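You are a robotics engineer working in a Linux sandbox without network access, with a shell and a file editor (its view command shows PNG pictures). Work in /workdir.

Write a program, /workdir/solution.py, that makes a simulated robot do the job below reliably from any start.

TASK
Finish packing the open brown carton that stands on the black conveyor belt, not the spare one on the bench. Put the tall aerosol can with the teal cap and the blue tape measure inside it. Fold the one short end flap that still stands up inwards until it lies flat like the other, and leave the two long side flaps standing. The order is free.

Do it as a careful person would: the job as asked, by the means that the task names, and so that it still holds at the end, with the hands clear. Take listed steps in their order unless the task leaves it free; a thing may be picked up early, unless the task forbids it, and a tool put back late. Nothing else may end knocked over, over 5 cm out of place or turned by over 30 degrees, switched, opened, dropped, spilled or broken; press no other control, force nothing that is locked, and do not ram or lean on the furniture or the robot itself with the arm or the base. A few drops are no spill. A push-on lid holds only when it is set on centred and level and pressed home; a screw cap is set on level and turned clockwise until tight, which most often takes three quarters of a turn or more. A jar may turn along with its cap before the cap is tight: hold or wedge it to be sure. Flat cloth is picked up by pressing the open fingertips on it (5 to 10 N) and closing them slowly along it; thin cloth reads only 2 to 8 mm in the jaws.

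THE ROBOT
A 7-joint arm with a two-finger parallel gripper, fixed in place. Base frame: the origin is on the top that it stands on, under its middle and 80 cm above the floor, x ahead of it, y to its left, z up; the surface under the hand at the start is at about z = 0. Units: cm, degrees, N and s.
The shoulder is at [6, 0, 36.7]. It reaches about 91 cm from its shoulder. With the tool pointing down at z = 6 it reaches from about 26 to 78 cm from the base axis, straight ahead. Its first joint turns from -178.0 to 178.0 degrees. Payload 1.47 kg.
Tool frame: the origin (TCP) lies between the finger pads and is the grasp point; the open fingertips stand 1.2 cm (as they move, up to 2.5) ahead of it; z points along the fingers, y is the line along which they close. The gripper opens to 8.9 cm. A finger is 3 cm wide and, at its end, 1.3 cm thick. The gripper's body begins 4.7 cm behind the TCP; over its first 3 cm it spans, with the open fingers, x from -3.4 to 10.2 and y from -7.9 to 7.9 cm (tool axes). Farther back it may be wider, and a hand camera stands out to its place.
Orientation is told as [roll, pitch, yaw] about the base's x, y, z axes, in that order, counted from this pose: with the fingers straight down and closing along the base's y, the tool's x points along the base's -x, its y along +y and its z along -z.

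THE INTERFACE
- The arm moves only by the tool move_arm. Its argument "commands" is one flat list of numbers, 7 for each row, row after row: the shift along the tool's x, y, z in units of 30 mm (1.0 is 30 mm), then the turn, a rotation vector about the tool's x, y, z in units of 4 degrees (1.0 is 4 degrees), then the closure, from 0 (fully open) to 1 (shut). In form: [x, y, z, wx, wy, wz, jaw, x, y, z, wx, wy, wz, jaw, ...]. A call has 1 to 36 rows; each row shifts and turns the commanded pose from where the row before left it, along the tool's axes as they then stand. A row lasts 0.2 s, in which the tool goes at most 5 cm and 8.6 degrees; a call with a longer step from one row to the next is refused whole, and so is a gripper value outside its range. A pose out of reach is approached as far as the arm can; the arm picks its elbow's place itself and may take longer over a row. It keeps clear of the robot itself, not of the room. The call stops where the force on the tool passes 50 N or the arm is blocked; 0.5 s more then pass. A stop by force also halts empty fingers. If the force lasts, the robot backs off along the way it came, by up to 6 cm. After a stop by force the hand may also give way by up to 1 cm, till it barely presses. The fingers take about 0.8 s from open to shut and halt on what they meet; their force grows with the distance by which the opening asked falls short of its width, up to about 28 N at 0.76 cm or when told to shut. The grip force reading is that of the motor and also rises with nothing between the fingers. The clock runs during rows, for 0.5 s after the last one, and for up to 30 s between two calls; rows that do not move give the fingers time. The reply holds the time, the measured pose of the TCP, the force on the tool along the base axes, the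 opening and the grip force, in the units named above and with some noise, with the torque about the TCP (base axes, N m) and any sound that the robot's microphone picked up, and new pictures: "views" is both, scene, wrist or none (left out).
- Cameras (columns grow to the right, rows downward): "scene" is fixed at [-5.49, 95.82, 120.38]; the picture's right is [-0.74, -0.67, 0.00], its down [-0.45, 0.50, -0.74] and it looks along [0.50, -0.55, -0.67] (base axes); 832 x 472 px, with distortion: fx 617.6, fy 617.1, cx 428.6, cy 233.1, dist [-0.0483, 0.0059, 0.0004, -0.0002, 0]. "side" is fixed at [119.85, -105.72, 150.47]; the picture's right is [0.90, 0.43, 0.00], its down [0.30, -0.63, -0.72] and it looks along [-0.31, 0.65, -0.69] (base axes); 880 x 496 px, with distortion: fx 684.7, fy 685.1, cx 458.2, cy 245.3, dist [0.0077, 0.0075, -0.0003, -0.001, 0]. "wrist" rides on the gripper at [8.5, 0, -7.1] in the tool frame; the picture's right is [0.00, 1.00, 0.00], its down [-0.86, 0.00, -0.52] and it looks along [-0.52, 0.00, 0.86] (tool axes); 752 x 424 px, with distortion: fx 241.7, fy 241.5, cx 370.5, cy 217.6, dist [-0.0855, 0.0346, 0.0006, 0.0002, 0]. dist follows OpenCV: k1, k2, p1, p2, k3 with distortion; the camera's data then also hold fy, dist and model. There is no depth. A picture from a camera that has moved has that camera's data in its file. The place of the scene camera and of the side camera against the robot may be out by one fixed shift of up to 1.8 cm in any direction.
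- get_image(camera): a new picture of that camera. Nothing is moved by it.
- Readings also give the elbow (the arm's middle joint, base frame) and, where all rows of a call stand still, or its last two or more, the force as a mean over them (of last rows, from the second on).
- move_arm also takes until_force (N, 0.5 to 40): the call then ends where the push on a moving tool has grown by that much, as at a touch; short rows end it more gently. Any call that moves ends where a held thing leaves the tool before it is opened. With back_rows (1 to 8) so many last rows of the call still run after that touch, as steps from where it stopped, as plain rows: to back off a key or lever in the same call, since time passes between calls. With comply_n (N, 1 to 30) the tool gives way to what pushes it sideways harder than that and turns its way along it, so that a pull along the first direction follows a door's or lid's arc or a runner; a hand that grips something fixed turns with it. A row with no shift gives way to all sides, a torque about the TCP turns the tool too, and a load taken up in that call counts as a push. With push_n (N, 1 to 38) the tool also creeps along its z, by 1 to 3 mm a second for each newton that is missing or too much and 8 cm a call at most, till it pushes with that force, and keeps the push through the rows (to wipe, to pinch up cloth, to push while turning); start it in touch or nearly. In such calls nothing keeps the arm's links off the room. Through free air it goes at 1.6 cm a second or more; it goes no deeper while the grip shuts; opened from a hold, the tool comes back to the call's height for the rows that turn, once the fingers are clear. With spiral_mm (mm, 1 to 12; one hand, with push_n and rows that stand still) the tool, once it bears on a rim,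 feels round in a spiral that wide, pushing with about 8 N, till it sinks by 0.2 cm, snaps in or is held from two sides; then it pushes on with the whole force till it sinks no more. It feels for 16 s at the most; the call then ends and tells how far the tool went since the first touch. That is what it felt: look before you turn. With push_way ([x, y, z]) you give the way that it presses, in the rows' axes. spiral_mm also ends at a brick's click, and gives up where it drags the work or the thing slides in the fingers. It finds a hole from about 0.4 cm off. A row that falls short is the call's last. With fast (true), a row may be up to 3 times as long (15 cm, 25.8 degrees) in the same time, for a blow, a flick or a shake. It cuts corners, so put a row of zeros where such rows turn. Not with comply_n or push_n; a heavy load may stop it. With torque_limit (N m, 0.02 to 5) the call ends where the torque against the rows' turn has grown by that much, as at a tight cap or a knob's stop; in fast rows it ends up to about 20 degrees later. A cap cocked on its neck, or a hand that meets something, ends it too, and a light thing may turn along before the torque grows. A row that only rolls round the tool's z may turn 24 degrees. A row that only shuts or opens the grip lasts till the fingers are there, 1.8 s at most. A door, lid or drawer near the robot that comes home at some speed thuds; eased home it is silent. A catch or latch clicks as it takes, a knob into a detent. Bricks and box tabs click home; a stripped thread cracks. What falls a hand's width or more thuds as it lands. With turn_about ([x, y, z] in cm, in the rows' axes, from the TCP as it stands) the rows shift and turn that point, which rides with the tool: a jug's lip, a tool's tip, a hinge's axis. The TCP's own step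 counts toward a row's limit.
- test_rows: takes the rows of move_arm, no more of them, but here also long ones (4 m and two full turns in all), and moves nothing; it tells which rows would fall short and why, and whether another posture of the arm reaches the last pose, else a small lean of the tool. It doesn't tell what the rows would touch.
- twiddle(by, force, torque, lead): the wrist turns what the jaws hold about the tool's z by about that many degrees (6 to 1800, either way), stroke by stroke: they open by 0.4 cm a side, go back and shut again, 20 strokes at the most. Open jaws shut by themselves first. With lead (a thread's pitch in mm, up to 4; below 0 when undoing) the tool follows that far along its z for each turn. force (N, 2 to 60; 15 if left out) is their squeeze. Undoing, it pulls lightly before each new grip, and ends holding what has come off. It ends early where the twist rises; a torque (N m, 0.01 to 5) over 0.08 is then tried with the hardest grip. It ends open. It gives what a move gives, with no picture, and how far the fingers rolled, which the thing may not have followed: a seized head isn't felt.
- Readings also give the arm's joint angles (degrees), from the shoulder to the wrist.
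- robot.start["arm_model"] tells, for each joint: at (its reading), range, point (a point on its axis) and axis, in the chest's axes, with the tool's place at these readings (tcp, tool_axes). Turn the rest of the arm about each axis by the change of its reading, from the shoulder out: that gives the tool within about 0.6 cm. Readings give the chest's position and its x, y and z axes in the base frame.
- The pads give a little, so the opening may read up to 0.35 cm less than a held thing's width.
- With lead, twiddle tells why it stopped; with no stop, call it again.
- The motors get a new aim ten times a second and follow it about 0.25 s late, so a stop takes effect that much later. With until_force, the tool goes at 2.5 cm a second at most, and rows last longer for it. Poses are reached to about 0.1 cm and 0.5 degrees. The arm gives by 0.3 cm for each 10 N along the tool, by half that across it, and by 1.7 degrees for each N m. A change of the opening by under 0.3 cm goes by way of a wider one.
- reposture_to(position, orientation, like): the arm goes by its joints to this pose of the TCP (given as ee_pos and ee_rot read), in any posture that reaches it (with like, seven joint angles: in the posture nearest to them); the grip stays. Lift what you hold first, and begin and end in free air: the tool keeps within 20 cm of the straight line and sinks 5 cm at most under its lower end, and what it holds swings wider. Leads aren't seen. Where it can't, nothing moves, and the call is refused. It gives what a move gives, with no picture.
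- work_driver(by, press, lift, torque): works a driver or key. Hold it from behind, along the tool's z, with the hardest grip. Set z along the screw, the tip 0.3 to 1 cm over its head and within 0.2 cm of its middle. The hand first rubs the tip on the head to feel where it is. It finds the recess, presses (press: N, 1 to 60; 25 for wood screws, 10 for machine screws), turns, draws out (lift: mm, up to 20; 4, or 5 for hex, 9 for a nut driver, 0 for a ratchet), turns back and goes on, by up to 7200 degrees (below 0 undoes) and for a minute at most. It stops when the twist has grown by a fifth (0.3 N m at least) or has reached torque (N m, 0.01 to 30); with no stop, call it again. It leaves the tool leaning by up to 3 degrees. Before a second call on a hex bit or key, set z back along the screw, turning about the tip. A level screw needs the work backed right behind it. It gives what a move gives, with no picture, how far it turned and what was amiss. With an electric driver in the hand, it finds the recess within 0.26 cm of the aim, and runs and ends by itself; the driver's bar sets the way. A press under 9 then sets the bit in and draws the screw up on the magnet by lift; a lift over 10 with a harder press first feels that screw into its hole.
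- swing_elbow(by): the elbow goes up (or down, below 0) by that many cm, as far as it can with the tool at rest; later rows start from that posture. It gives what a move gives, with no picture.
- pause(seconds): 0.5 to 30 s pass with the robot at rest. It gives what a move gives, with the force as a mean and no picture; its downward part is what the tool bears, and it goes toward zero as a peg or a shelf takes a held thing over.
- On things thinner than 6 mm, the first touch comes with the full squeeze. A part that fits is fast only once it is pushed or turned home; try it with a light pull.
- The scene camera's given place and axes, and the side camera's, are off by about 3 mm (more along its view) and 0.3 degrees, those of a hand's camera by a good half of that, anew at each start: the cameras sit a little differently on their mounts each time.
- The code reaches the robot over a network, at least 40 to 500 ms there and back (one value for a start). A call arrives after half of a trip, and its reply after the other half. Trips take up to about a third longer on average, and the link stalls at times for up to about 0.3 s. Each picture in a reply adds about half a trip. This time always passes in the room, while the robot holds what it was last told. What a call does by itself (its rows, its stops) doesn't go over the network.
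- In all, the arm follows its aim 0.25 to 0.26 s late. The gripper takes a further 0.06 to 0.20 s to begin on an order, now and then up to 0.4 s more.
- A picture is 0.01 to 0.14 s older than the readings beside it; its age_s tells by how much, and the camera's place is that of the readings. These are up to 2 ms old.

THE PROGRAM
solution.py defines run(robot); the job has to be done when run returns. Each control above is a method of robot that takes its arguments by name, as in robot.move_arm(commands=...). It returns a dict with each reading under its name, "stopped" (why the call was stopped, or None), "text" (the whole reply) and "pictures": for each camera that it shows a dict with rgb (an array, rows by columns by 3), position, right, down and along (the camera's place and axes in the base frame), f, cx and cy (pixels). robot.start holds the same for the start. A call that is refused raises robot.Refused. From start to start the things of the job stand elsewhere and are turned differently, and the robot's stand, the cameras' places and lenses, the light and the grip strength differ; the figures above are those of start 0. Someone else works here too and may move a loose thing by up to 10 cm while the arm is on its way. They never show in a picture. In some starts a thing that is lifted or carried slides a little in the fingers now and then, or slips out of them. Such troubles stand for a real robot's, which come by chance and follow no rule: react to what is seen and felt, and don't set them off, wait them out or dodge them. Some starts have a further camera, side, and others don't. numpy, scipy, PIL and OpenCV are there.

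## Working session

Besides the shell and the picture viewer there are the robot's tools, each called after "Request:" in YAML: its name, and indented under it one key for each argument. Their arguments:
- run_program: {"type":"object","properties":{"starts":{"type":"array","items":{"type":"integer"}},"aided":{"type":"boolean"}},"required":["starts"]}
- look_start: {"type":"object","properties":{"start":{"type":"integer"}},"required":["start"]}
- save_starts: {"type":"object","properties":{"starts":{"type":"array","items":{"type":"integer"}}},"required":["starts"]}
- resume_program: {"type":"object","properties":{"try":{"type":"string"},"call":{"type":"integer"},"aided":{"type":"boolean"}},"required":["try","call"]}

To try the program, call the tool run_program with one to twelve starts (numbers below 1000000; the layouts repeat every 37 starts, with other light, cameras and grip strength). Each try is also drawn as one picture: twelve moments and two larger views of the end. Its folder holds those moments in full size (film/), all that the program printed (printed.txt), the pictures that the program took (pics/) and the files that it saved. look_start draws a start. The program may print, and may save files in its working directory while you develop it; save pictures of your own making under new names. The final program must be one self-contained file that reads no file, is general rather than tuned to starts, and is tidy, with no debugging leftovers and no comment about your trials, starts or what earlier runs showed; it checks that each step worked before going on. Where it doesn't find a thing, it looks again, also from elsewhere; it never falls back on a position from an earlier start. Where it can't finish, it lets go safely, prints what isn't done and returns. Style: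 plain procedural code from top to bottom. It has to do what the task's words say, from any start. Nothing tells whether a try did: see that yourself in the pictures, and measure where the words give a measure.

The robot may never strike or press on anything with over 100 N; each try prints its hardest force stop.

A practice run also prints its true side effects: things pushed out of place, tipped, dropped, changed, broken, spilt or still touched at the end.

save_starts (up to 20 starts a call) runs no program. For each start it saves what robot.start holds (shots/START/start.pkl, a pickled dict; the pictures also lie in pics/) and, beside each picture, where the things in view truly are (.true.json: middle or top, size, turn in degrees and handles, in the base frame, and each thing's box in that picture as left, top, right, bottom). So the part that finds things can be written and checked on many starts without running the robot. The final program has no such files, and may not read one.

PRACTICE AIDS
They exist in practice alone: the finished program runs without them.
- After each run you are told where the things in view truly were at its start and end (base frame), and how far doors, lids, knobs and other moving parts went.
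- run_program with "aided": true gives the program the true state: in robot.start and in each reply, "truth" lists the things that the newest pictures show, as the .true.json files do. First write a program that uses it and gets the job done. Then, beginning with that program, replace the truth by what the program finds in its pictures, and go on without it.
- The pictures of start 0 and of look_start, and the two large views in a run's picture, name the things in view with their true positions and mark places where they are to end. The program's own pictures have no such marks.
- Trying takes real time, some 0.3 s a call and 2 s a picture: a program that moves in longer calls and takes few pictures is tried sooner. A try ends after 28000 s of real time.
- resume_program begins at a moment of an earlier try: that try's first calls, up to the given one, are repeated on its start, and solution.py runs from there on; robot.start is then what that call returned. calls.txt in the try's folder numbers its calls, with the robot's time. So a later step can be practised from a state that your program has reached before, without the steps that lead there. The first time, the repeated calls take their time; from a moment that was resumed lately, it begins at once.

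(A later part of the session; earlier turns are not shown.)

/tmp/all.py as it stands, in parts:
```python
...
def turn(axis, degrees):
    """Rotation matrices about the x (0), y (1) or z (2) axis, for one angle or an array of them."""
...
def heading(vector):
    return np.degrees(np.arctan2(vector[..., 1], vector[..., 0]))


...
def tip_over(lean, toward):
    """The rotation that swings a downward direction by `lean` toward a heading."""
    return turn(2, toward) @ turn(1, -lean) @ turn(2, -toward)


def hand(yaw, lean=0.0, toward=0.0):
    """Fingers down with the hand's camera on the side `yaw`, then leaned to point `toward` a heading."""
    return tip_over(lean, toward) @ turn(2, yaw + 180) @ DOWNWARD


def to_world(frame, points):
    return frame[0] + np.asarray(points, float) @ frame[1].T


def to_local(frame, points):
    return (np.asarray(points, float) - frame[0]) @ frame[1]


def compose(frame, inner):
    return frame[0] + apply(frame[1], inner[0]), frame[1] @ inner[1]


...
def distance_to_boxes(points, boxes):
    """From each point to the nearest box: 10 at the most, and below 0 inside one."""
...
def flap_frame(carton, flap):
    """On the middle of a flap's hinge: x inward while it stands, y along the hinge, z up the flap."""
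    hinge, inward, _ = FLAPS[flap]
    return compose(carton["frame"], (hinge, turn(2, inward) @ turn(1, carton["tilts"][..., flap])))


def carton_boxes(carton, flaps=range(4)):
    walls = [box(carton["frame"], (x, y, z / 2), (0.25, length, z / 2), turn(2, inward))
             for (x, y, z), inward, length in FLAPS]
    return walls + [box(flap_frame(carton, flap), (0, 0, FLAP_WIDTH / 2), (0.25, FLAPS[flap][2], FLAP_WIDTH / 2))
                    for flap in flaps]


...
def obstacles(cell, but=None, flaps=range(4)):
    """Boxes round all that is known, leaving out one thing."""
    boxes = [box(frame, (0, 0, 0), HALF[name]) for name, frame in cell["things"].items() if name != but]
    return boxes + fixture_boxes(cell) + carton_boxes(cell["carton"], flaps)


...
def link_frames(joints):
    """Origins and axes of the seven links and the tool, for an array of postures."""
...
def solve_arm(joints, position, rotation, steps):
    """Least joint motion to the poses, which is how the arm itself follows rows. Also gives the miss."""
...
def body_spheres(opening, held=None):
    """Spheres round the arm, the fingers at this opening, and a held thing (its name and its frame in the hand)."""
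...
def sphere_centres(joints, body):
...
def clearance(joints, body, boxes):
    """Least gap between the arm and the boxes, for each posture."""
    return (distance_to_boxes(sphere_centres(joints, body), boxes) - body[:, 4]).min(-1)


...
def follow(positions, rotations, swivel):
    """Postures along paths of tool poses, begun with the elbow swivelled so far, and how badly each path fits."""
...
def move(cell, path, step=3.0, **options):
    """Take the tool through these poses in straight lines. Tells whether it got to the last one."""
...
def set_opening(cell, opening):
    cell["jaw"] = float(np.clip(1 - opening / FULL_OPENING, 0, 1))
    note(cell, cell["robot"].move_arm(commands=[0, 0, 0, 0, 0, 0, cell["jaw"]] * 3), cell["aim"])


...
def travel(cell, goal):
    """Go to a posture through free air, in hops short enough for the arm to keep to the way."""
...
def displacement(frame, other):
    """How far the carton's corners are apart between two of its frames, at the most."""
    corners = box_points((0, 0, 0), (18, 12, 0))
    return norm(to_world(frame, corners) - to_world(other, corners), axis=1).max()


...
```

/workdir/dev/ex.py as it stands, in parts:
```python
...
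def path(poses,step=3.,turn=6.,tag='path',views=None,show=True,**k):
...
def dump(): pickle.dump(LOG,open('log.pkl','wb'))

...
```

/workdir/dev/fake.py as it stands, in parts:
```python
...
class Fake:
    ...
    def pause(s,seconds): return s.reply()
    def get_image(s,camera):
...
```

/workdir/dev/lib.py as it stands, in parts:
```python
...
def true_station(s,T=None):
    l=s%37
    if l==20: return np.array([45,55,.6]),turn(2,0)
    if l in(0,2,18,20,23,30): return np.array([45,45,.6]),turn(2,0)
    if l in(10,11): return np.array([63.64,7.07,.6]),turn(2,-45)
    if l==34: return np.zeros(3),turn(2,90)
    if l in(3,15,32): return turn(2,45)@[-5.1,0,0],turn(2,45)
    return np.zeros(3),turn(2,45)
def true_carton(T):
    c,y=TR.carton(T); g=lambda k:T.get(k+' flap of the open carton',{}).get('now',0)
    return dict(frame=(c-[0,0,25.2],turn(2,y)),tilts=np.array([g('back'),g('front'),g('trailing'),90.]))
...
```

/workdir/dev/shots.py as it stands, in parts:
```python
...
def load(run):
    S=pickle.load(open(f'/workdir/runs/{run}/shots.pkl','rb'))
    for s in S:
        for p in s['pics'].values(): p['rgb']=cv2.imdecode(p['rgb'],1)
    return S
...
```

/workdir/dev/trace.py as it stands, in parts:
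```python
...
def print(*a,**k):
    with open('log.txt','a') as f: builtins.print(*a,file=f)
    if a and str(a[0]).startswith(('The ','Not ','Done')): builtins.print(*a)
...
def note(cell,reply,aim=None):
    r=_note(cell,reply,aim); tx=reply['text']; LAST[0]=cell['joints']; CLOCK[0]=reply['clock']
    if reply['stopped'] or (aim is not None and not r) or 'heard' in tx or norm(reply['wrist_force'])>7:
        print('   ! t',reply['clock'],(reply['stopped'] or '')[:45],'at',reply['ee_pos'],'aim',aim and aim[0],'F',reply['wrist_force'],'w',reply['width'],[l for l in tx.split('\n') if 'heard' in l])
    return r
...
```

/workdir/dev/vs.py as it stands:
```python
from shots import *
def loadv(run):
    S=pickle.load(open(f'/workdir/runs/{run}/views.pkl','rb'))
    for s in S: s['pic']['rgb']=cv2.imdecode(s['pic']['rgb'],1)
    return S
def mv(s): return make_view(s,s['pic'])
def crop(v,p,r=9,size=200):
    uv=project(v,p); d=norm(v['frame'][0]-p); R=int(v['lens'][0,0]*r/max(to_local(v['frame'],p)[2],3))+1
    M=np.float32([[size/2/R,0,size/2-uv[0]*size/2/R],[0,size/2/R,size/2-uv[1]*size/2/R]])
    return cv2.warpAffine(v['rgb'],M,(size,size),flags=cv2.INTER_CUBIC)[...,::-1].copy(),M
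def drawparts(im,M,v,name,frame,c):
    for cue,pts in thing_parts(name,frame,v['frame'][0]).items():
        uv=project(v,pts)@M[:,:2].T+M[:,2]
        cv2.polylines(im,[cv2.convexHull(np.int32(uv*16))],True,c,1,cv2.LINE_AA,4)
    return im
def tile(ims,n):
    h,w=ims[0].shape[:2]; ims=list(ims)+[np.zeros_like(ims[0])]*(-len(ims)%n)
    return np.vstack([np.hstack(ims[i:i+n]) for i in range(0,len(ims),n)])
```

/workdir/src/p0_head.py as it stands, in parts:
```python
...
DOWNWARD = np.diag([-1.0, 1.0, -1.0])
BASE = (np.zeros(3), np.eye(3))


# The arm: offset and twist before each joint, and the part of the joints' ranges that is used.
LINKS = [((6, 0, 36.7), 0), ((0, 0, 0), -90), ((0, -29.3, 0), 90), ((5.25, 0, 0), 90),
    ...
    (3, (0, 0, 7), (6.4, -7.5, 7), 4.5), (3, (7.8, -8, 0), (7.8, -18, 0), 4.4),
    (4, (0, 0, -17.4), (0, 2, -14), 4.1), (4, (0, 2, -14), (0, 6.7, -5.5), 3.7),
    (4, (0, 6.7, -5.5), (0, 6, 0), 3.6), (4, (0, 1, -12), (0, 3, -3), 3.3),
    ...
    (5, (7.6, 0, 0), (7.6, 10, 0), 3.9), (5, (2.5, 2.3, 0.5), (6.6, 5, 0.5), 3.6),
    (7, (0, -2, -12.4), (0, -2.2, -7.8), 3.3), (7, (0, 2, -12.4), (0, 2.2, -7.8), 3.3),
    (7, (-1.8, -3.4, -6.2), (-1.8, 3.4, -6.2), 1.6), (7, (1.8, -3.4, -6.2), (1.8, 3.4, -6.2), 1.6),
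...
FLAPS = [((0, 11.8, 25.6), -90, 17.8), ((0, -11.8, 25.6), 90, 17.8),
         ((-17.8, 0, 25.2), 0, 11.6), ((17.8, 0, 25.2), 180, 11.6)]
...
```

```bash
cd /workdir/dev; export OMP_NUM_THREADS=1 OPENBLAS_NUM_THREADS=1; cat > pr2.py <<'E'
from vs import *
O=pickle.load(open('/workdir/runs/022_start71/out.pkl','rb')); body=body_spheres(0); L=body[:,0].astype(int)
rows=[]
for o in O:
    k=o['k']; a,b=o['after'],o['before']; C=sphere_centres(o['J'],body)
    d=distance_to_boxes(C,[carton_boxes(a,[k])[-1]])-body[:,4]; i=d.argmin(); l=L[i]
    F=flap_frame(a,k); fr=link_frames(o['J']); n=F[1][:,0]@fr[1][l]
    rows.append((l,heading(n[[0,2]]) if l==5 else heading(n),'%d n%s near%s z%.0f gap %.1f oth %.1f d%.1f c%.1f'%(l,n,body[i,1:4],to_local(F,C[i])[2],d[i],d[L!=l].min(),a['tilts'][k]-b['tilts'][k],displacement(a['frame'],b['frame']))))
for r in sorted(rows): print(r[2].replace('  ',' ').replace('[ ','['))
E
python pr2.py
```

```text
4 n[-1. -0.1 -0. ] near[0.  6.2 -1.8] z12 gap 1.1 oth 2.0 d5.4 c0.0
4 n[0.9 0.4 -0. ] near[0.  6.2 -1.8] z12 gap 0.7 oth 2.2 d4.8 c0.0
4 n[0.6 0.7 0.3] near[0. 6. 0.] z6 gap 0.1 oth 3.2 d5.2 c0.1
4 n[0.6 0.7 0.4] near[0. 6. 0.] z12 gap -0.5 oth 2.6 d1.4 c0.0
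4 n[0.4 0.8 0.3] near[0. 6. 0.] z7 gap -0.1 oth 3.6 d1.8 c0.1
4 n[0.3 0.9 0.3] near[0. 6. 0.] z5 gap 0.1 oth 4.1 d3.0 c0.1
4 n[0.2 0.9 0.4] near[0. 6. 0.] z10 gap -0.3 oth 3.6 d0.0 c0.0
4 n[0.1 0.9 0.4] near[0. 6. 0.] z11 gap -0.4 oth 2.3 d0.0 c0.0
4 n[-0.1 1.  0.2] near[0. 6. 0.] z6 gap 0.4 oth 3.8 d0.0 c0.6
4 n[-0.3 0.9 -0.4] near[0.  6.7 -5.5] z11 gap 0.6 oth 5.4 d3.6 c0.0
4 n[-0.3 0.9 -0.3] near[0.  6.7 -5.5] z10 gap 0.7 oth 5.4 d10.2 c0.0
4 n[-0.4 0.9 -0.2] near[0.  6.7 -5.5] z11 gap 0.8 oth 5.4 d4.1 c0.0
4 n[-0.5 0.8 -0.3] near[0.  6.7 -5.5] z11 gap 0.7 oth 5.4 d5.0 c0.0
4 n[-0.5 0.8 -0.2] near[0.  6.7 -5.5] z9 gap 0.7 oth 5.4 d4.5 c0.0
4 n[-0.5 0.8 -0.2] near[0.  6.7 -5.5] z10 gap 0.8 oth 5.4 d9.8 c0.0
4 n[-0.6 0.8 0.1] near[0.  6.7 -5.5] z10 gap 1.0 oth 4.8 d5.9 c0.0
4 n[-0.6 0.8 -0. ] near[0.  6.7 -5.5] z8 gap 0.9 oth 5.3 d7.9 c0.0
4 n[-0.6 0.8 0. ] near[0.  6.7 -5.5] z9 gap 1.1 oth 5.1 d10.2 c0.0
4 n[-0.6 0.7 -0.4] near[0.  6.7 -5.5] z9 gap 0.9 oth 5.4 d10.6 c0.0
4 n[-0.6 0.7 -0.4] near[0.  4.3 -9.8] z12 gap 1.4 oth 5.3 d10.7 c0.0
4 n[-0.7 0.7 0.1] near[0. 6. 0.] z4 gap 0.9 oth 3.9 d13.1 c0.0
4 n[-0.6 0.5 -0.6] near[0.  5.5 -7.6] z13 gap 0.3 oth 5.4 d5.4 c0.0
4 n[-0.7 0.7 -0.1] near[0.  6.7 -5.5] z7 gap 0.9 oth 5.0 d11.9 c0.0
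4 n[-0.7 0.7 -0. ] near[0.  6.7 -5.5] z10 gap 1.0 oth 2.7 d7.7 c0.0
4 n[-0.7 0.7 -0.1] near[0.  6.7 -5.5] z11 gap 1.0 oth 4.8 d7.5 c0.0
4 n[-0.7 0.7 0. ] near[0.  6.7 -5.5] z12 gap 1.2 oth 4.4 d8.0 c0.0
4 n[-0.8 0.7 -0. ] near[0.  6.7 -5.5] z8 gap 1.2 oth 4.7 d10.6 c0.0
4 n[-0.7 0.6 -0.2] near[0.  6.7 -5.5] z8 gap 0.9 oth 5.4 d9.8 c0.0
4 n[-0.8 0.6 0.1] near[0. 6. 0.] z8 gap 1.1 oth 3.6 d10.0 c0.0
4 n[-0.8 0.6 0.1] near[0. 6. 0.] z11 gap 1.2 oth 4.2 d7.6 c0.0
4 n[-0.8 0.6 0.1] near[0. 6. 0.] z8 gap 1.1 oth 3.5 d5.9 c0.0
4 n[-0.9 0.5 0.2] near[0. 6. 0.] z10 gap 0.7 oth 3.1 d8.1 c0.0
4 n[-0.9 0.4 -0.1] near[0.  6.7 -5.5] z10 gap 1.0 oth 3.6 d4.8 c0.0
4 n[-0.8 0.4 -0.4] near[0.  6.7 -5.5] z12 gap 0.8 oth 4.9 d6.1 c0.0
4 n[-0.9 0.3 -0.2] near[0.  6.7 -5.5] z13 gap 1.0 oth 4.3 d8.6 c0.0
4 n[-1.  0.2 0. ] near[0.  6.7 -5.5] z12 gap 1.2 oth 2.4 d4.4 c0.0
4 n[-0.9 0.1 -0.4] near[0.  5.5 -7.6] z13 gap 0.4 oth 2.9 d0.9 c0.0
5 n[-0.3 -0.9 -0.2] near[0. 0. 2.] z12 gap 0.5 oth 3.9 d5.4 c0.1
5 n[-0. -1. -0.1] near[7.6 -0.5 0. ] z8 gap 0.7 oth 4.1 d7.9 c0.0
5 n[-0.1 -0.9 -0.4] near[2.5 -0.2 0.7] z12 gap 0.7 oth 2.8 d4.8 c0.0
5 n[-0.1 -0.8 -0.6] near[7.6 -0.5 0. ] z11 gap 0.4 oth 4.2 d5.1 c0.0
5 n[0.1 -0.9 -0.3] near[7.6 -0.5 0. ] z10 gap 0.4 oth 5.4 d6.6 c0.0
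5 n[0.3 -0.7 -0.7] near[7.6 -0.5 0. ] z11 gap 0.3 oth 3.9 d4.5 c0.0
5 n[0.4 -0.3 -0.9] near[7.6 -0.5 0. ] z11 gap 0.6 oth 3.6 d0.3 c0.0
5 n[0.3 -0.8 -0.5] near[7.6 -0.5 0. ] z11 gap 0.4 oth 5.4 d5.3 c0.0
5 n[0.5 -0.4 -0.7] near[7.6 -0.5 0. ] z8 gap 0.2 oth 2.6 d0.0 c1.0
5 n[0.6 -0.7 -0.5] near[7.6 -0.5 0. ] z11 gap 0.2 oth 5.4 d5.0 c0.0
5 n[0.8 0. -0.6] near[7.6 2.5 0. ] z11 gap 2.3 oth 4.0 d14.2 c0.0
5 n[0.8 -0.4 -0.4] near[7.6 -0.5 0. ] z11 gap 0.6 oth 5.1 d0.8 c1.2
5 n[0.6 -0.8 -0.2] near[7.6 -0.5 0. ] z9 gap 0.4 oth 5.4 d7.1 c0.0
5 n[0.8 -0.7 0. ] near[7.6 -0.5 0. ] z10 gap 0.3 oth 5.4 d5.7 c0.0
5 n[0.5 -0.9 0.1] near[7.6 -0.5 0. ] z10 gap 0.3 oth 5.4 d6.0 c0.0
5 n[0.9 -0.  0.4] near[7.6 -0.5 0. ] z4 gap 2.1 oth 2.5 d31.2 c0.0
5 n[0.9 0.3 0.4] near[7.6 5. 0. ] z13 gap 1.0 oth 3.4 d0.0 c2.1
5 n[0.6 -0.7 0.3] near[7.6 -0.5 0. ] z8 gap 0.3 oth 5.4 d7.7 c0.0
5 n[0.7 -0.5 0.5] near[7.6 -0.5 0. ] z10 gap 0.4 oth 4.3 d6.8 c0.0
5 n[0.3 -0.9 0.4] near[7.6 -0.5 0. ] z12 gap 0.3 oth 5.4 d5.3 c0.0
5 n[0.3 -0.6 0.7] near[7.6 -0.5 0. ] z12 gap 0.2 oth 3.4 d4.3 c0.0
5 n[0.2 -0.5 0.9] near[0. 0. 2.] z9 gap 0.5 oth 3.6 d9.8 c0.0
5 n[0.1 0.2 1. ] near[0. 0. 2.] z10 gap 1.1 oth 4.6 d6.1 c0.0
5 n[0.1 -0.2 1. ] near[0. 0. 2.] z10 gap 0.6 oth 4.6 d5.5 c0.0
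5 n[0. -0.9 0.4] near[0. 0. 2.] z8 gap 0.7 oth 4.1 d9.9 c0.0
5 n[0.1 -0.7 0.7] near[0. 0. 2.] z14 gap 0.5 oth 5.4 d3.0 c0.0
5 n[0. -0.6 0.8] near[0. 0. 2.] z9 gap 0.6 oth 5.4 d5.7 c0.0
5 n[-0. -0.4 0.9] near[0. 0. 2.] z12 gap 0.7 oth 4.2 d5.4 c0.0
5 n[-0.2 -0.8 0.5] near[0. 0. 2.] z8 gap 0.8 oth 4.1 d10.1 c0.0
5 n[-0.5 -0.2 0.9] near[0. 0. 2.] z8 gap 1.2 oth 5.4 d15.0 c0.0
5 n[-0.1 -1.  0.2] near[0. 0. 2.] z13 gap 0.7 oth 5.4 d4.4 c0.0
5 n[-0.5 -0.6 0.6] near[0. 0. 2.] z10 gap 1.1 oth 5.1 d8.1 c0.0
5 n[-0.8 0.2 0.6] near[0. 0. 2.] z8 gap 1.1 oth 5.0 d11.2 c0.0
5 n[-0.6 -0.6 0.5] near[0. 0. 2.] z8 gap 1.0 oth 3.9 d1.0 c1.6
5 n[-0.5 -0.8 0.3] near[0. 0. 2.] z11 gap 0.9 oth 4.2 d8.2 c0.0
5 n[-1.  0.1 0.2] near[0. 0. 2.] z9 gap 1.2 oth 3.5 d11.5 c0.0
5 n[-0.9 -0.4 0.1] near[0. 0. 2.] z10 gap 1.1 oth 2.8 d9.5 c0.0
7 n[-0.7 -0.6 -0.3] near[-1.8 -3.4 -6.2] z11 gap 0.1 oth 5.4 d1.9 c0.0
7 n[-0.6 -0.8 0.2] near[-1.8 -3.4 -6.2] z12 gap 0.2 oth 5.2 d0.1 c0.7
7 n[-0.1 -0.7 0.7] near[9.2 0. -8.3] z11 gap -0.4 oth 5.4 d0.0 c0.2
7 n[0.1 -0.9 -0.5] near[9.2 0. -8.3] z10 gap -0.6 oth 3.7 d0.9 c0.0
7 n[0.2 -0.9 -0.3] near[0.  -2.1 -10.1] z13 gap 0.4 oth 2.5 d3.5 c0.0
7 n[0.3 -1.  0.1] near[-1.8 -3.4 -6.2] z12 gap 0.3 oth 4.3 d4.1 c0.0
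7 n[0.3 -0.4 -0.9] near[9.2 0. -8.3] z11 gap -0.6 oth 5.4 d0.0 c0.0
7 n[0.6 -0.8 -0.2] near[9.2 0. -8.3] z12 gap -0.4 oth 5.4 d0.8 c0.0
7 n[0.5 -0.5 0.7] near[9.2 0. -8.3] z12 gap -0.6 oth 5.4 d0.0 c0.0
7 n[0.8 -0.1 -0.6] near[9.2 0. -8.3] z11 gap -0.7 oth 5.4 d0.0 c0.0
7 n[1.  0.1 -0.1] near[9.2 0. -8.3] z8 gap -0.6 oth 3.2 d0.1 c0.0
7 n[0.8 0.6 -0.1] near[9.2 0. -8.3] z7 gap -0.3 oth 5.2 d1.8 c0.0
7 n[0.7 0.7 0.3] near[1.8 3.4 -6.2] z12 gap -0.0 oth 3.6 d0.1 c0.5
7 n[0.2 0.2 1. ] near[9.2 0. -8.3] z11 gap -0.4 oth 5.4 d1.4 c0.0
7 n[0.3 0.5 -0.8] near[9.2 0. -8.3] z10 gap -0.7 oth 5.4 d0.4 c0.0
7 n[0.4 0.7 0.5] near[9.2 0. -8.3] z8 gap -0.4 oth 5.4 d1.6 c0.0
7 n[0.3 1. -0.1] near[9.2 0. -8.3] z9 gap -0.6 oth 5.4 d0.0 c0.0
7 n[0.  1. -0.1] near[0.  2.2 -7.8] z11 gap -0.4 oth 3.8 d1.5 c0.0
7 n[-0.7 0.7 0.2] near[-1.8 3.4 -6.2] z10 gap 0.2 oth 4.7 d5.6 c0.0
7 n[-1.  0. -0.1] near[-4.  0. -9.4] z12 gap -0.6 oth 3.8 d0.0 c0.0
7 n[-0.3 0.  0.9] near[9.2 0. -8.3] z12 gap -0.6 oth 5.4 d0.0 c0.0
```

```bash
cd /workdir/dev; export OMP_NUM_THREADS=1 OPENBLAS_NUM_THREADS=1; cat > pr3.py <<'E'
from vs import *
from scipy.optimize import least_squares
O=pickle.load(open('/workdir/runs/022_start71/out.pkl','rb')); D=[]
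for o in O:
    k=o['k']; a,b=o['after'],o['before']
    if displacement(a['frame'],b['frame'])>.3: continue
    D.append((o['J'],carton_boxes(a,[k])[-1],a['tilts'][k]-b['tilts'][k]>.7))
for i,(J,ct) in enumerate(pickle.load(open('/workdir/runs/021_start71/out.pkl','rb'))[7:15]): D.append((J,carton_boxes(ct,[1])[-1],i>=3))
old=body_spheres(0); oh=old[old[:,0]==7]
gh=np.array([clearance(J,oh,[b]) for J,b,_ in D]); keep=gh>1
D=[d for d,k in zip(D,keep) if k]; mv_=np.array([d[2] for d in D])
FR=[link_frames(d[0]) for d in D]
def gaps(caps):
    G=[]
    for (J,b,_),(o,f) in zip(D,FR):
        g=[]
        for l,a,c,r in caps:
            P=o[l]+np.linspace(a,c,30)@f[l].T; q=np.abs((P-b[0])@b[1])-b[2]
            g.append(norm(q.clip(0),axis=1).min()-r)
        G.append(g)
    return np.array(G)
def fit(c0,w=.03):
    x0=np.concatenate([np.r_[a,b,r] for l,a,b,r in c0])
    un=lambda x:[(c[0],p[:3],p[3:6],p[6]) for c,p in zip(c0,x.reshape(-1,7))]
    def res(x):
        g=gaps(un(x)).min(1); return np.r_[np.where(mv_,g,g.clip(None,0)),w*(x-x0)]
    r=least_squares(res,x0,diff_step=1e-3,x_scale=1); c=un(r.x); G=gaps(c); g=G.min(1)
    print('rms %.2f max %.2f'%(g[mv_].std(),np.abs(g[mv_]).max()),np.bincount(G.argmin(1)))
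    for q in c: print('  ',q[0],q[1],q[2],'%.1f'%q[3])
if __name__=='__main__':
    A=np.array
    fit([(4,A([0.1,2,-14]),A([0.1,6,-5]),4.2),(4,A([0.1,6,-5]),A([0.1,5,0.1]),4.5),(5,A([0.1,0.1,1]),A([8,2,0.1]),5.5)])
    fit([(4,A([0.1,2,-14]),A([0.1,6,-5]),4.2),(4,A([0.1,6,-5]),A([0.1,5,0.1]),4.5),(5,A([0.1,0.1,-1]),A([0.1,.1,2]),5),(5,A([2,0.1,1]),A([8,2,0.1]),5.5)])
    fit([(4,A([0.1,2,-14]),A([0.1,6,-5]),4.2),(4,A([0.1,6,-5]),A([0.1,5,0.1]),4.5),(5,A([0.1,0.1,1]),A([8,.1,0.1]),4.5),(5,A([7.6,2,.1]),A([7.6,4,0.1]),5.5)])
E
python pr3.py
```

```text
rms 0.20 max 0.74 [11 25 41]
   4 [ -0.7   4.6 -14.3] [ 0.4  6.1 -1.9] 4.0
   4 [ 0.1  6.  -5. ] [-0.3  6.7 -4.7] 4.6
   5 [-0.1  0.4  1.4] [ 8.3  1.6 -0.1] 5.5
rms 0.16 max 0.55 [10 26 14 27]
   4 [ -0.4   4.7 -14.1] [ 0.4  6.1 -1.9] 4.0
   4 [-0.3  6.1 -5. ] [-0.3  6.7 -4.7] 4.6
   5 [ 0.2  0.8 -1. ] [-0.6  0.1  2.3] 4.7
   5 [ 5.8 -0.7  0.5] [ 9.5  1.1 -0.4] 4.3
rms 0.09 max 0.41 [11 25 28 13]
   4 [ -0.7   4.6 -13.8] [ 0.4  6.1 -1.9] 4.0
   4 [ 0.1  6.  -5. ] [-0.3  6.7 -4.7] 4.6
   5 [-0.8 -0.1  2.5] [ 7.1 -0.5 -0. ] 4.4
   5 [ 9.9  2.1 -0.4] [7.6 4.  0.1] 4.1
```

```bash
cd /workdir; python - <<'E'
s=open('src/p0_head.py').read()
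a=s.index("    (4, (0, 0, -17.4)"); b=s.index("    (7, (0, -2, -12.4)")
s=s[:a]+"""    (4, (0, 0, -17.4), (0, 2, -14), 4.1), (4, (0, 2.6, -13.5), (0, 6.6, -4.8), 4.6), (4, (0, 6, -2), (0, 6, -0.5), 3.9),
    (5, (0, 0, -1), (0, 0, 2), 4.1), (5, (-0.8, 0, 2.5), (7.1, -0.5, 0), 4.4), (5, (2.5, 2.3, 0.5), (6.6, 5, 0.5), 3.6),
    (5, (7.6, 0, 0), (7.6, 10, 0), 3.9), (5, (7.6, 1.5, 0), (9.9, 2.1, -0.4), 4.2),
"""+s[b:]
s=s.replace("np.eye(3))\n\n\n# The arm","np.eye(3))\n\n# The arm")
open('src/p0_head.py','w').write(s)
E
cat > solution.py <<'E'
exec(open('/workdir/dev/lib.py').read())
def run(robot):
    T={t['name']:t for t in robot.start['truth']}
    cell=dict(robot=robot,jaw=0.0,held=None,station=true_station(71),things={'can':(np.array([57.8,20.8,8.2]),np.eye(3))}); note(cell,robot.start)
    def read():
        T.update({t['name']:t for t in robot.get_image(camera='scene')['truth']})
        cell['carton']=true_carton(T); return cell['carton']
    read(); set_opening(cell,0); out=[]; body=body_spheres(0); L=body[:,0].astype(int); rng=np.random.default_rng(3); done=[]
    for n in range(70):
        c=cell['carton']; boxes=carton_boxes(c); N=1500; U=lambda a,b:rng.uniform(a,b,N)
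        spot=to_world(c['frame'],vec(U(-14,3),U(-8,8),U(4,18))); R=tip_over(U(0,28),U(0,360))@hand(U(0,360))
        rise=np.linspace(0,1,6); P=spot[:,None]+vec(0,0,(44-spot[:,2:])*rise)
        post,mis=follow(P,np.broadcast_to(R[:,None],(N,6,3,3)),U(-65,65))
        ok=np.flatnonzero((mis<=0)&(clearance(post,body,obstacles(cell)).min(1)>1.6)&(P[:,0,2]>0))
        best=None
        for j in ok[:60]:
            for k in range(3):
                d=-flap_frame(c,k)[1][:,0]*[1,1,0]; s=np.arange(0,12,.25)
                J,miss=solve_arm(np.tile(post[j,0],(len(s),1)),spot[j]+s[:,None]*d,R[j][None],4)
                C=sphere_centres(J,body); g=distance_to_boxes(C,boxes)-body[:,4]; hit=np.flatnonzero(g.min(1)<-.2)
                if not len(hit) or miss[hit[0]]>.2: continue
                h=hit[0]; i=g[h].argmin(); l=L[i]
                if l==7 or g[h][L==7].min()<.8 or distance_to_boxes(C[h,i][None],[boxes[4+k]])[0]-body[i,4]>-.1: continue
                f=np.r_[l*3,d@link_frames(J[h])[1][l],body[i,1:4]/8]
                nov=min([norm(f-x) for x in done],default=9)
                if best is None or nov>best[0]: best=nov,f,j,k,d*s[h]
        if best is None: continue
        _,f,j,k,d=best
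        if not travel(cell,post[j,-1]): continue
        done.append(f); path=[(p,R[j]) for p in P[j]]
        move(cell,path[::-1],until_force=5); before=read()
        move(cell,[(spot[j]+d,R[j])],step=.8); robot.pause(seconds=.5); after=read()
        out.append(dict(k=k,J=cell['joints'],before=before,after=after,c0=c)); pickle.dump(out,open('out.pkl','wb'))
        move(cell,path,step=2.5)
        if after['tilts'][k]<-10:
            F=compose(after['frame'],(FLAPS[k][0],turn(2,FLAPS[k][1]))); Rr=hand(heading(F[1][:,1])+(0 if k==0 else 180))
            Q=np.array([to_world(F,p) for p in[(-10,0,20),(-10,0,11),(-1.5,0,11),(-4,0,11),(-4,0,20)]])
            ps,mis=follow(Q[None],np.broadcast_to(Rr,(1,5,3,3)),np.zeros(1))
            if travel(cell,ps[0,0]): move(cell,[(p,Rr) for p in Q],step=1.5,until_force=8)
            read()
    print(len(out))
E
```

```text
(no output)
```

Request:
run_program:
  starts: [71]
  aided: true

```text
start 71: the program ran to its end; ended at 2208 s after 672 calls; force stops 0; side effects: none; picture: runs/023_start71/film.png
truly, at the start (base frame, cm): contact cleaner can middle [57.8, 20.8, 7.5], turned -71.0 degrees; tape measure middle [64.3, 11.2, 2.7], turned 10.0 degrees; trailing flap of the open carton middle [18.0, 51.5, 30.9], turned to 3.0 degrees (shut 90.0, open 0.0); lid middle [57.8, 20.8, 14.7], turned -71.0 degrees
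truly, at the end (base frame, cm): contact cleaner can middle [57.8, 20.8, 7.5], turned -71.0 degrees; open carton top [0.5, 51.9, 0.8], turned 179.0 degrees; tape measure middle [64.3, 11.2, 2.7], turned 10.0 degrees; trailing flap of the open carton middle [18.5, 51.5, 30.9], turned to -2.5 degrees (shut 90.0, open 0.0); back flap of the open carton middle [0.2, 39.1, 31.3], turned to -9.8 degrees (shut 90.0, open 0.0); front flap of the open carton middle [0.8, 65.9, 31.0], turned to -21.9 degrees (shut 90.0, open 0.0); arm tip roller middle [0.0, 71.1, 49.5], turned to -0.0 degrees (shut 0.0, open 360.0); leading flap of the open carton middle [-11.6, 52.2, 25.2], turned to 89.2 degrees (shut 90.0, open 0.0); open carton middle [0.5, 51.9, 12.8], turned 179.0 degrees; folding arm middle [0.0, 88.6, 58.6], turned to -0.0 degrees (shut 0.0, open 70.0)
truly, parts that move: trailing flap of the open carton turns from 90 (shut) to 0 (open) degrees: 3 at the start, -13.4 to 3 on the way, -2.5 at the end; back flap of the open carton turns from 90 (shut) to 0 (open) degrees: -3 at the start, -22.4 to 0.6 on the way, -9.8 at the end; front flap of the open carton turns from 90 (shut) to 0 (open) degrees: -2 at the start, -21.9 to -2 on the way, -21.9 at the end; arm tip roller turns from 0 (shut) to 360 (open) degrees: -0 at the start, -0 to -0 on the way, -0 at the end; main switch turns from 0 (shut) to 90 (open) degrees: 90 at the start, 90 to 90 on the way, 90 at the end; air valve turns from 0 (shut) to 90 (open) degrees: 90 at the start, 90 to 90 on the way, 90 at the end; leading flap of the open carton turns from 90 (shut) to 0 (open) degrees: 89.9 at the start, 89.2 to 89.9 on the way, 89.2 at the end; speed dial turns from 0 (shut) to 90 (open) degrees: 45 at the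 start, 45 to 45 on the way, 45 at the end
70
```

```bash
cd /workdir/dev; export OMP_NUM_THREADS=1 OPENBLAS_NUM_THREADS=1; cat > pr2.py <<'E'
from vs import *
O=pickle.load(open('/workdir/runs/023_start71/out.pkl','rb')); body=body_spheres(0); L=body[:,0].astype(int)
rows=[]
for o in O:
    k=o['k']; a,b=o['after'],o['before']; C=sphere_centres(o['J'],body)
    d=distance_to_boxes(C,[carton_boxes(a,[k])[-1]])-body[:,4]; i=d.argmin(); l=L[i]
    F=flap_frame(a,k); fr=link_frames(o['J']); n=-F[1][:,0]@fr[1][l]
    e=np.abs(b['tilts']-o['c0']['tilts']).max()
    rows.append((l,heading(n[[0,2]]) if l==5 else heading(n),'%d n%s %s z%.0f g%.1f d%.0f'%(l,n,body[i,1:4].round().astype(int),to_local(F,C[i])[2],d[i],a['tilts'][k]-b['tilts'][k])+(' E%.1f'%e if e>.3 else '')))
print(' | '.join(r[2].replace('  ',' ').replace('[ ','[').replace('0.','.') for r in sorted(rows)))
E
python pr2.py
```

```text
4 n[-.9 -. -.4] [0 7 -5] z14 g.3 d-4 | 4 n[.4 .9 -.1] [0 6 0] z14 g-.3 d0 | 4 n[.3 1. .1] [0 6 0] z13 g-.5 d0 | 4 n[.1 1. .3] [0 6 0] z11 g-.3 d-2 | 4 n[. 1. -.] [0 6 0] z13 g-.2 d0 | 4 n[-. 1. .] [0 7 -5] z14 g.3 d-3 | 4 n[-.1 1.  . ] [0 6 0] z12 g-.3 d-0 | 4 n[-.1 1.  .1] [0 6 0] z12 g-.4 d0 | 4 n[-.1 1. -.1] [0 6 0] z14 g-.4 d0 | 4 n[-.3 1.  . ] [0 6 0] z12 g-.3 d-0 | 4 n[-.3 .9 -.1] [0 6 0] z14 g-.2 d-0 | 4 n[-.3 .9 -.2] [0 7 -5] z15 g.3 d-5 | 4 n[-.3 .9 .1] [0 7 -5] z13 g.2 d-3 | 4 n[-.4 .9 -.2] [0 6 0] z13 g-.1 d-1 | 4 n[-.5 .9 -. ] [0 7 -5] z12 g.3 d-3 | 4 n[-.5 .8 .1] [0 6 0] z11 g.1 d-4 | 4 n[-.5 .8 .1] [0 7 -5] z14 g.3 d-5 | 4 n[-.7 .7 -.1] [0 7 -5] z11 g.2 d-3 | 4 n[-.7 .7 -.1] [0 7 -5] z11 g.2 d-3 | 4 n[-.7 .4 -.6] [0 6 0] z15 g.3 d-4 | 4 n[-.8 .4 -.5] [0 7 -5] z14 g.3 d-3 | 4 n[-.9 .4 -.3] [0 6 0] z15 g.6 d-18 | 4 n[-.8 .2 -.5] [0 7 -5] z16 g.7 d-7 | 4 n[-.9 .2 -.4] [0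 7 -5] z13 g.2 d-2 | 4 n[-.9 .1 -.5] [0 6 -2] z14 g.8 d-6 | 4 n[-.9 . -.4] [0 5 -8] z14 g-.3 d-0 | 5 n[-1. . -.] [-1 0 2] z15 g.1 d-3 | 5 n[-1.  .1 -.1] [-1 0 2] z14 g.4 d-1 E3.0 | 5 n[-.9 .3 -.1] [-1 0 2] z15 g.9 d-15 | 5 n[-1.  .2 -.2] [-1 0 2] z16 g1.2 d-15 | 5 n[.2 -.3 -.9] [10 2 0] z12 g.0 d-2 | 5 n[.4 -.2 -.9] [10 2 0] z13 g.2 d-3 | 5 n[.5 -.1 -.8] [10 2 0] z14 g.3 d-4 | 5 n[.9 . -.5] [10 2 0] z7 g-.1 d-3 | 5 n[.9 .1 -.5] [10 2 0] z-1 g-.2 d0 | 5 n[.9 -.2 -.4] [10 2 0] z8 g-.3 d-2 | 5 n[.9 -.1 -.3] [10 2 0] z7 g-.1 d-1 | 5 n[1.  . -.3] [10 2 0] z12 g-.1 d-2 | 5 n[1. -.1 -.3] [10 2 0] z9 g-.2 d-1 | 5 n[1.  .2 -.2] [10 2 0] z7 g.0 d-4 | 5 n[1. -.2 -.1] [10 2 0] z11 g-.2 d-0 | 5 n[1. -.1 -. ] [10 2 0] z8 g-.1 d-1 | 5 n[1. .1 .1] [10 2 0] z3 g-.1 d-1 | 5 n[1. -.1 .1] [10 2 0] z8 g-.1 d-2 | 5 n[1. . .2] [10 2 0] z12 g.0 d-3 | 5 n[1. . .3] [10 2 0] z10 g.1 d-2 | 5 n[-.6 .1 .8] [-1 0 2] z9 g-.1 d-3 | 5 n[-.7 .2 .7] [-1 0 2] z14 g.2 d-3 | 5 n[-.8 -.  .7] [-1 0 2] z7 g-.0 d-2 | 5 n[-.8 .1 .6] [-1 0 2] z12 g-.0 d-2 | 5 n[-.8 .2 .6] [-1 0 2] z15 g.4 d-8 | 5 n[-.8 .3 .6] [-1 0 2] z13 g-.1 d-1 | 5 n[-.8 .2 .5] [-1 0 2] z11 g-.1 d-2 | 5 n[-.8 .3 .5] [-1 0 2] z11 g-.1 d-2 | 5 n[-.9 .1 .5] [-1 0 2] z12 g-.1 d-1 | 5 n[-.9 .1 .4] [-1 0 2] z14 g-.1 d-2 | 5 n[-.9 .1 .4] [-1 0 2] z11 g-.1 d-2 | 5 n[-.9 .3 .3] [-1 0 2] z14 g.3 d-5 | 5 n[-.9 .3 .3] [-1 0 2] z16 g1.0 d-16 | 5 n[-.9 .3 .3] [-1 0 2] z10 g-.1 d-2 | 5 n[-.9 .3 .3] [-1 0 2] z16 g1.0 d-18 | 5 n[-.9 .1 .3] [-1 0 2] z7 g-.0 d-2 | 5 n[-.9 .4 .2] [-1 0 2] z8 g-.1 d-3 | 5 n[-1.  .2 .2] [-1 0 2] z15 g.4 d-6 | 5 n[-1.  .1 .2] [-1 0 2] z8 g-.0 d-2 | 5 n[-1.  .2 .1] [-1 0 2] z15 g.7 d-9 | 5 n[-1.  .3 .1] [-1 0 2] z11 g.3 d-4 | 5 n[-1.  .3 . ] [-1 0 2] z16 g1.2 d-16 | 5 n[-.9 .3 . ] [-1 0 2] z15 g.5 d-7 | 7 n[-.5 .8 .3] [0 2 -8] z-2 g1.0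 d-18
```

```bash
cd /workdir/dev; export OMP_NUM_THREADS=1 OPENBLAS_NUM_THREADS=1; python - <<'E'
s=open('pr3.py').read()
s=s.replace("old=body_spheres","""for o in pickle.load(open('/workdir/runs/023_start71/out.pkl','rb')):
    k=o['k']; a,b=o['after'],o['before']; D.append((o['J'],carton_boxes(a,[k])[-1],b['tilts'][k]-a['tilts'][k]>.7))
old=body_spheres""")
s=s[:s.index("    fit([")]+"""    c=[(l,A(a)+.01,A(b)+.01,r) for l,a,b,r in CAPSULES if l in(4,5)]
    g=gaps(c).min(1); print(np.sort(g[mv_])[-12:],np.sort(g)[:8])
    fit(c,.08)
"""
open('pr3.py','w').write(s)
E
python pr3.py
```

```text
[0.5 0.5 0.6 0.7 0.7 0.8 0.9 1.  1.  1.2 1.2 1.2] [-0.6 -0.5 -0.5 -0.5 -0.4 -0.4 -0.4 -0.4]
rms 0.15 max 0.64 [ 0 44 22  0 54  0  0 25]
   4 [  0.    0.  -17.4] [  0.   2. -14.] 4.1
   4 [  1.7   4.4 -13.1] [-0.2  6.6 -4.5] 4.6
   4 [-0.1  5.3 -2.4] [-0.3  3.5  0.2] 4.7
   5 [ 0.  0. -1.] [0. 0. 2.] 4.1
   5 [-0.2  0.4  1.9] [6.9 0.3 0. ] 5.1
   5 [2.5 2.3 0.5] [6.6 5.  0.5] 3.6
   5 [7.6 0.  0. ] [ 7.6 10.   0. ] 3.9
   5 [7.6 1.5 0. ] [ 9.3  2.7 -0.3] 4.7
```

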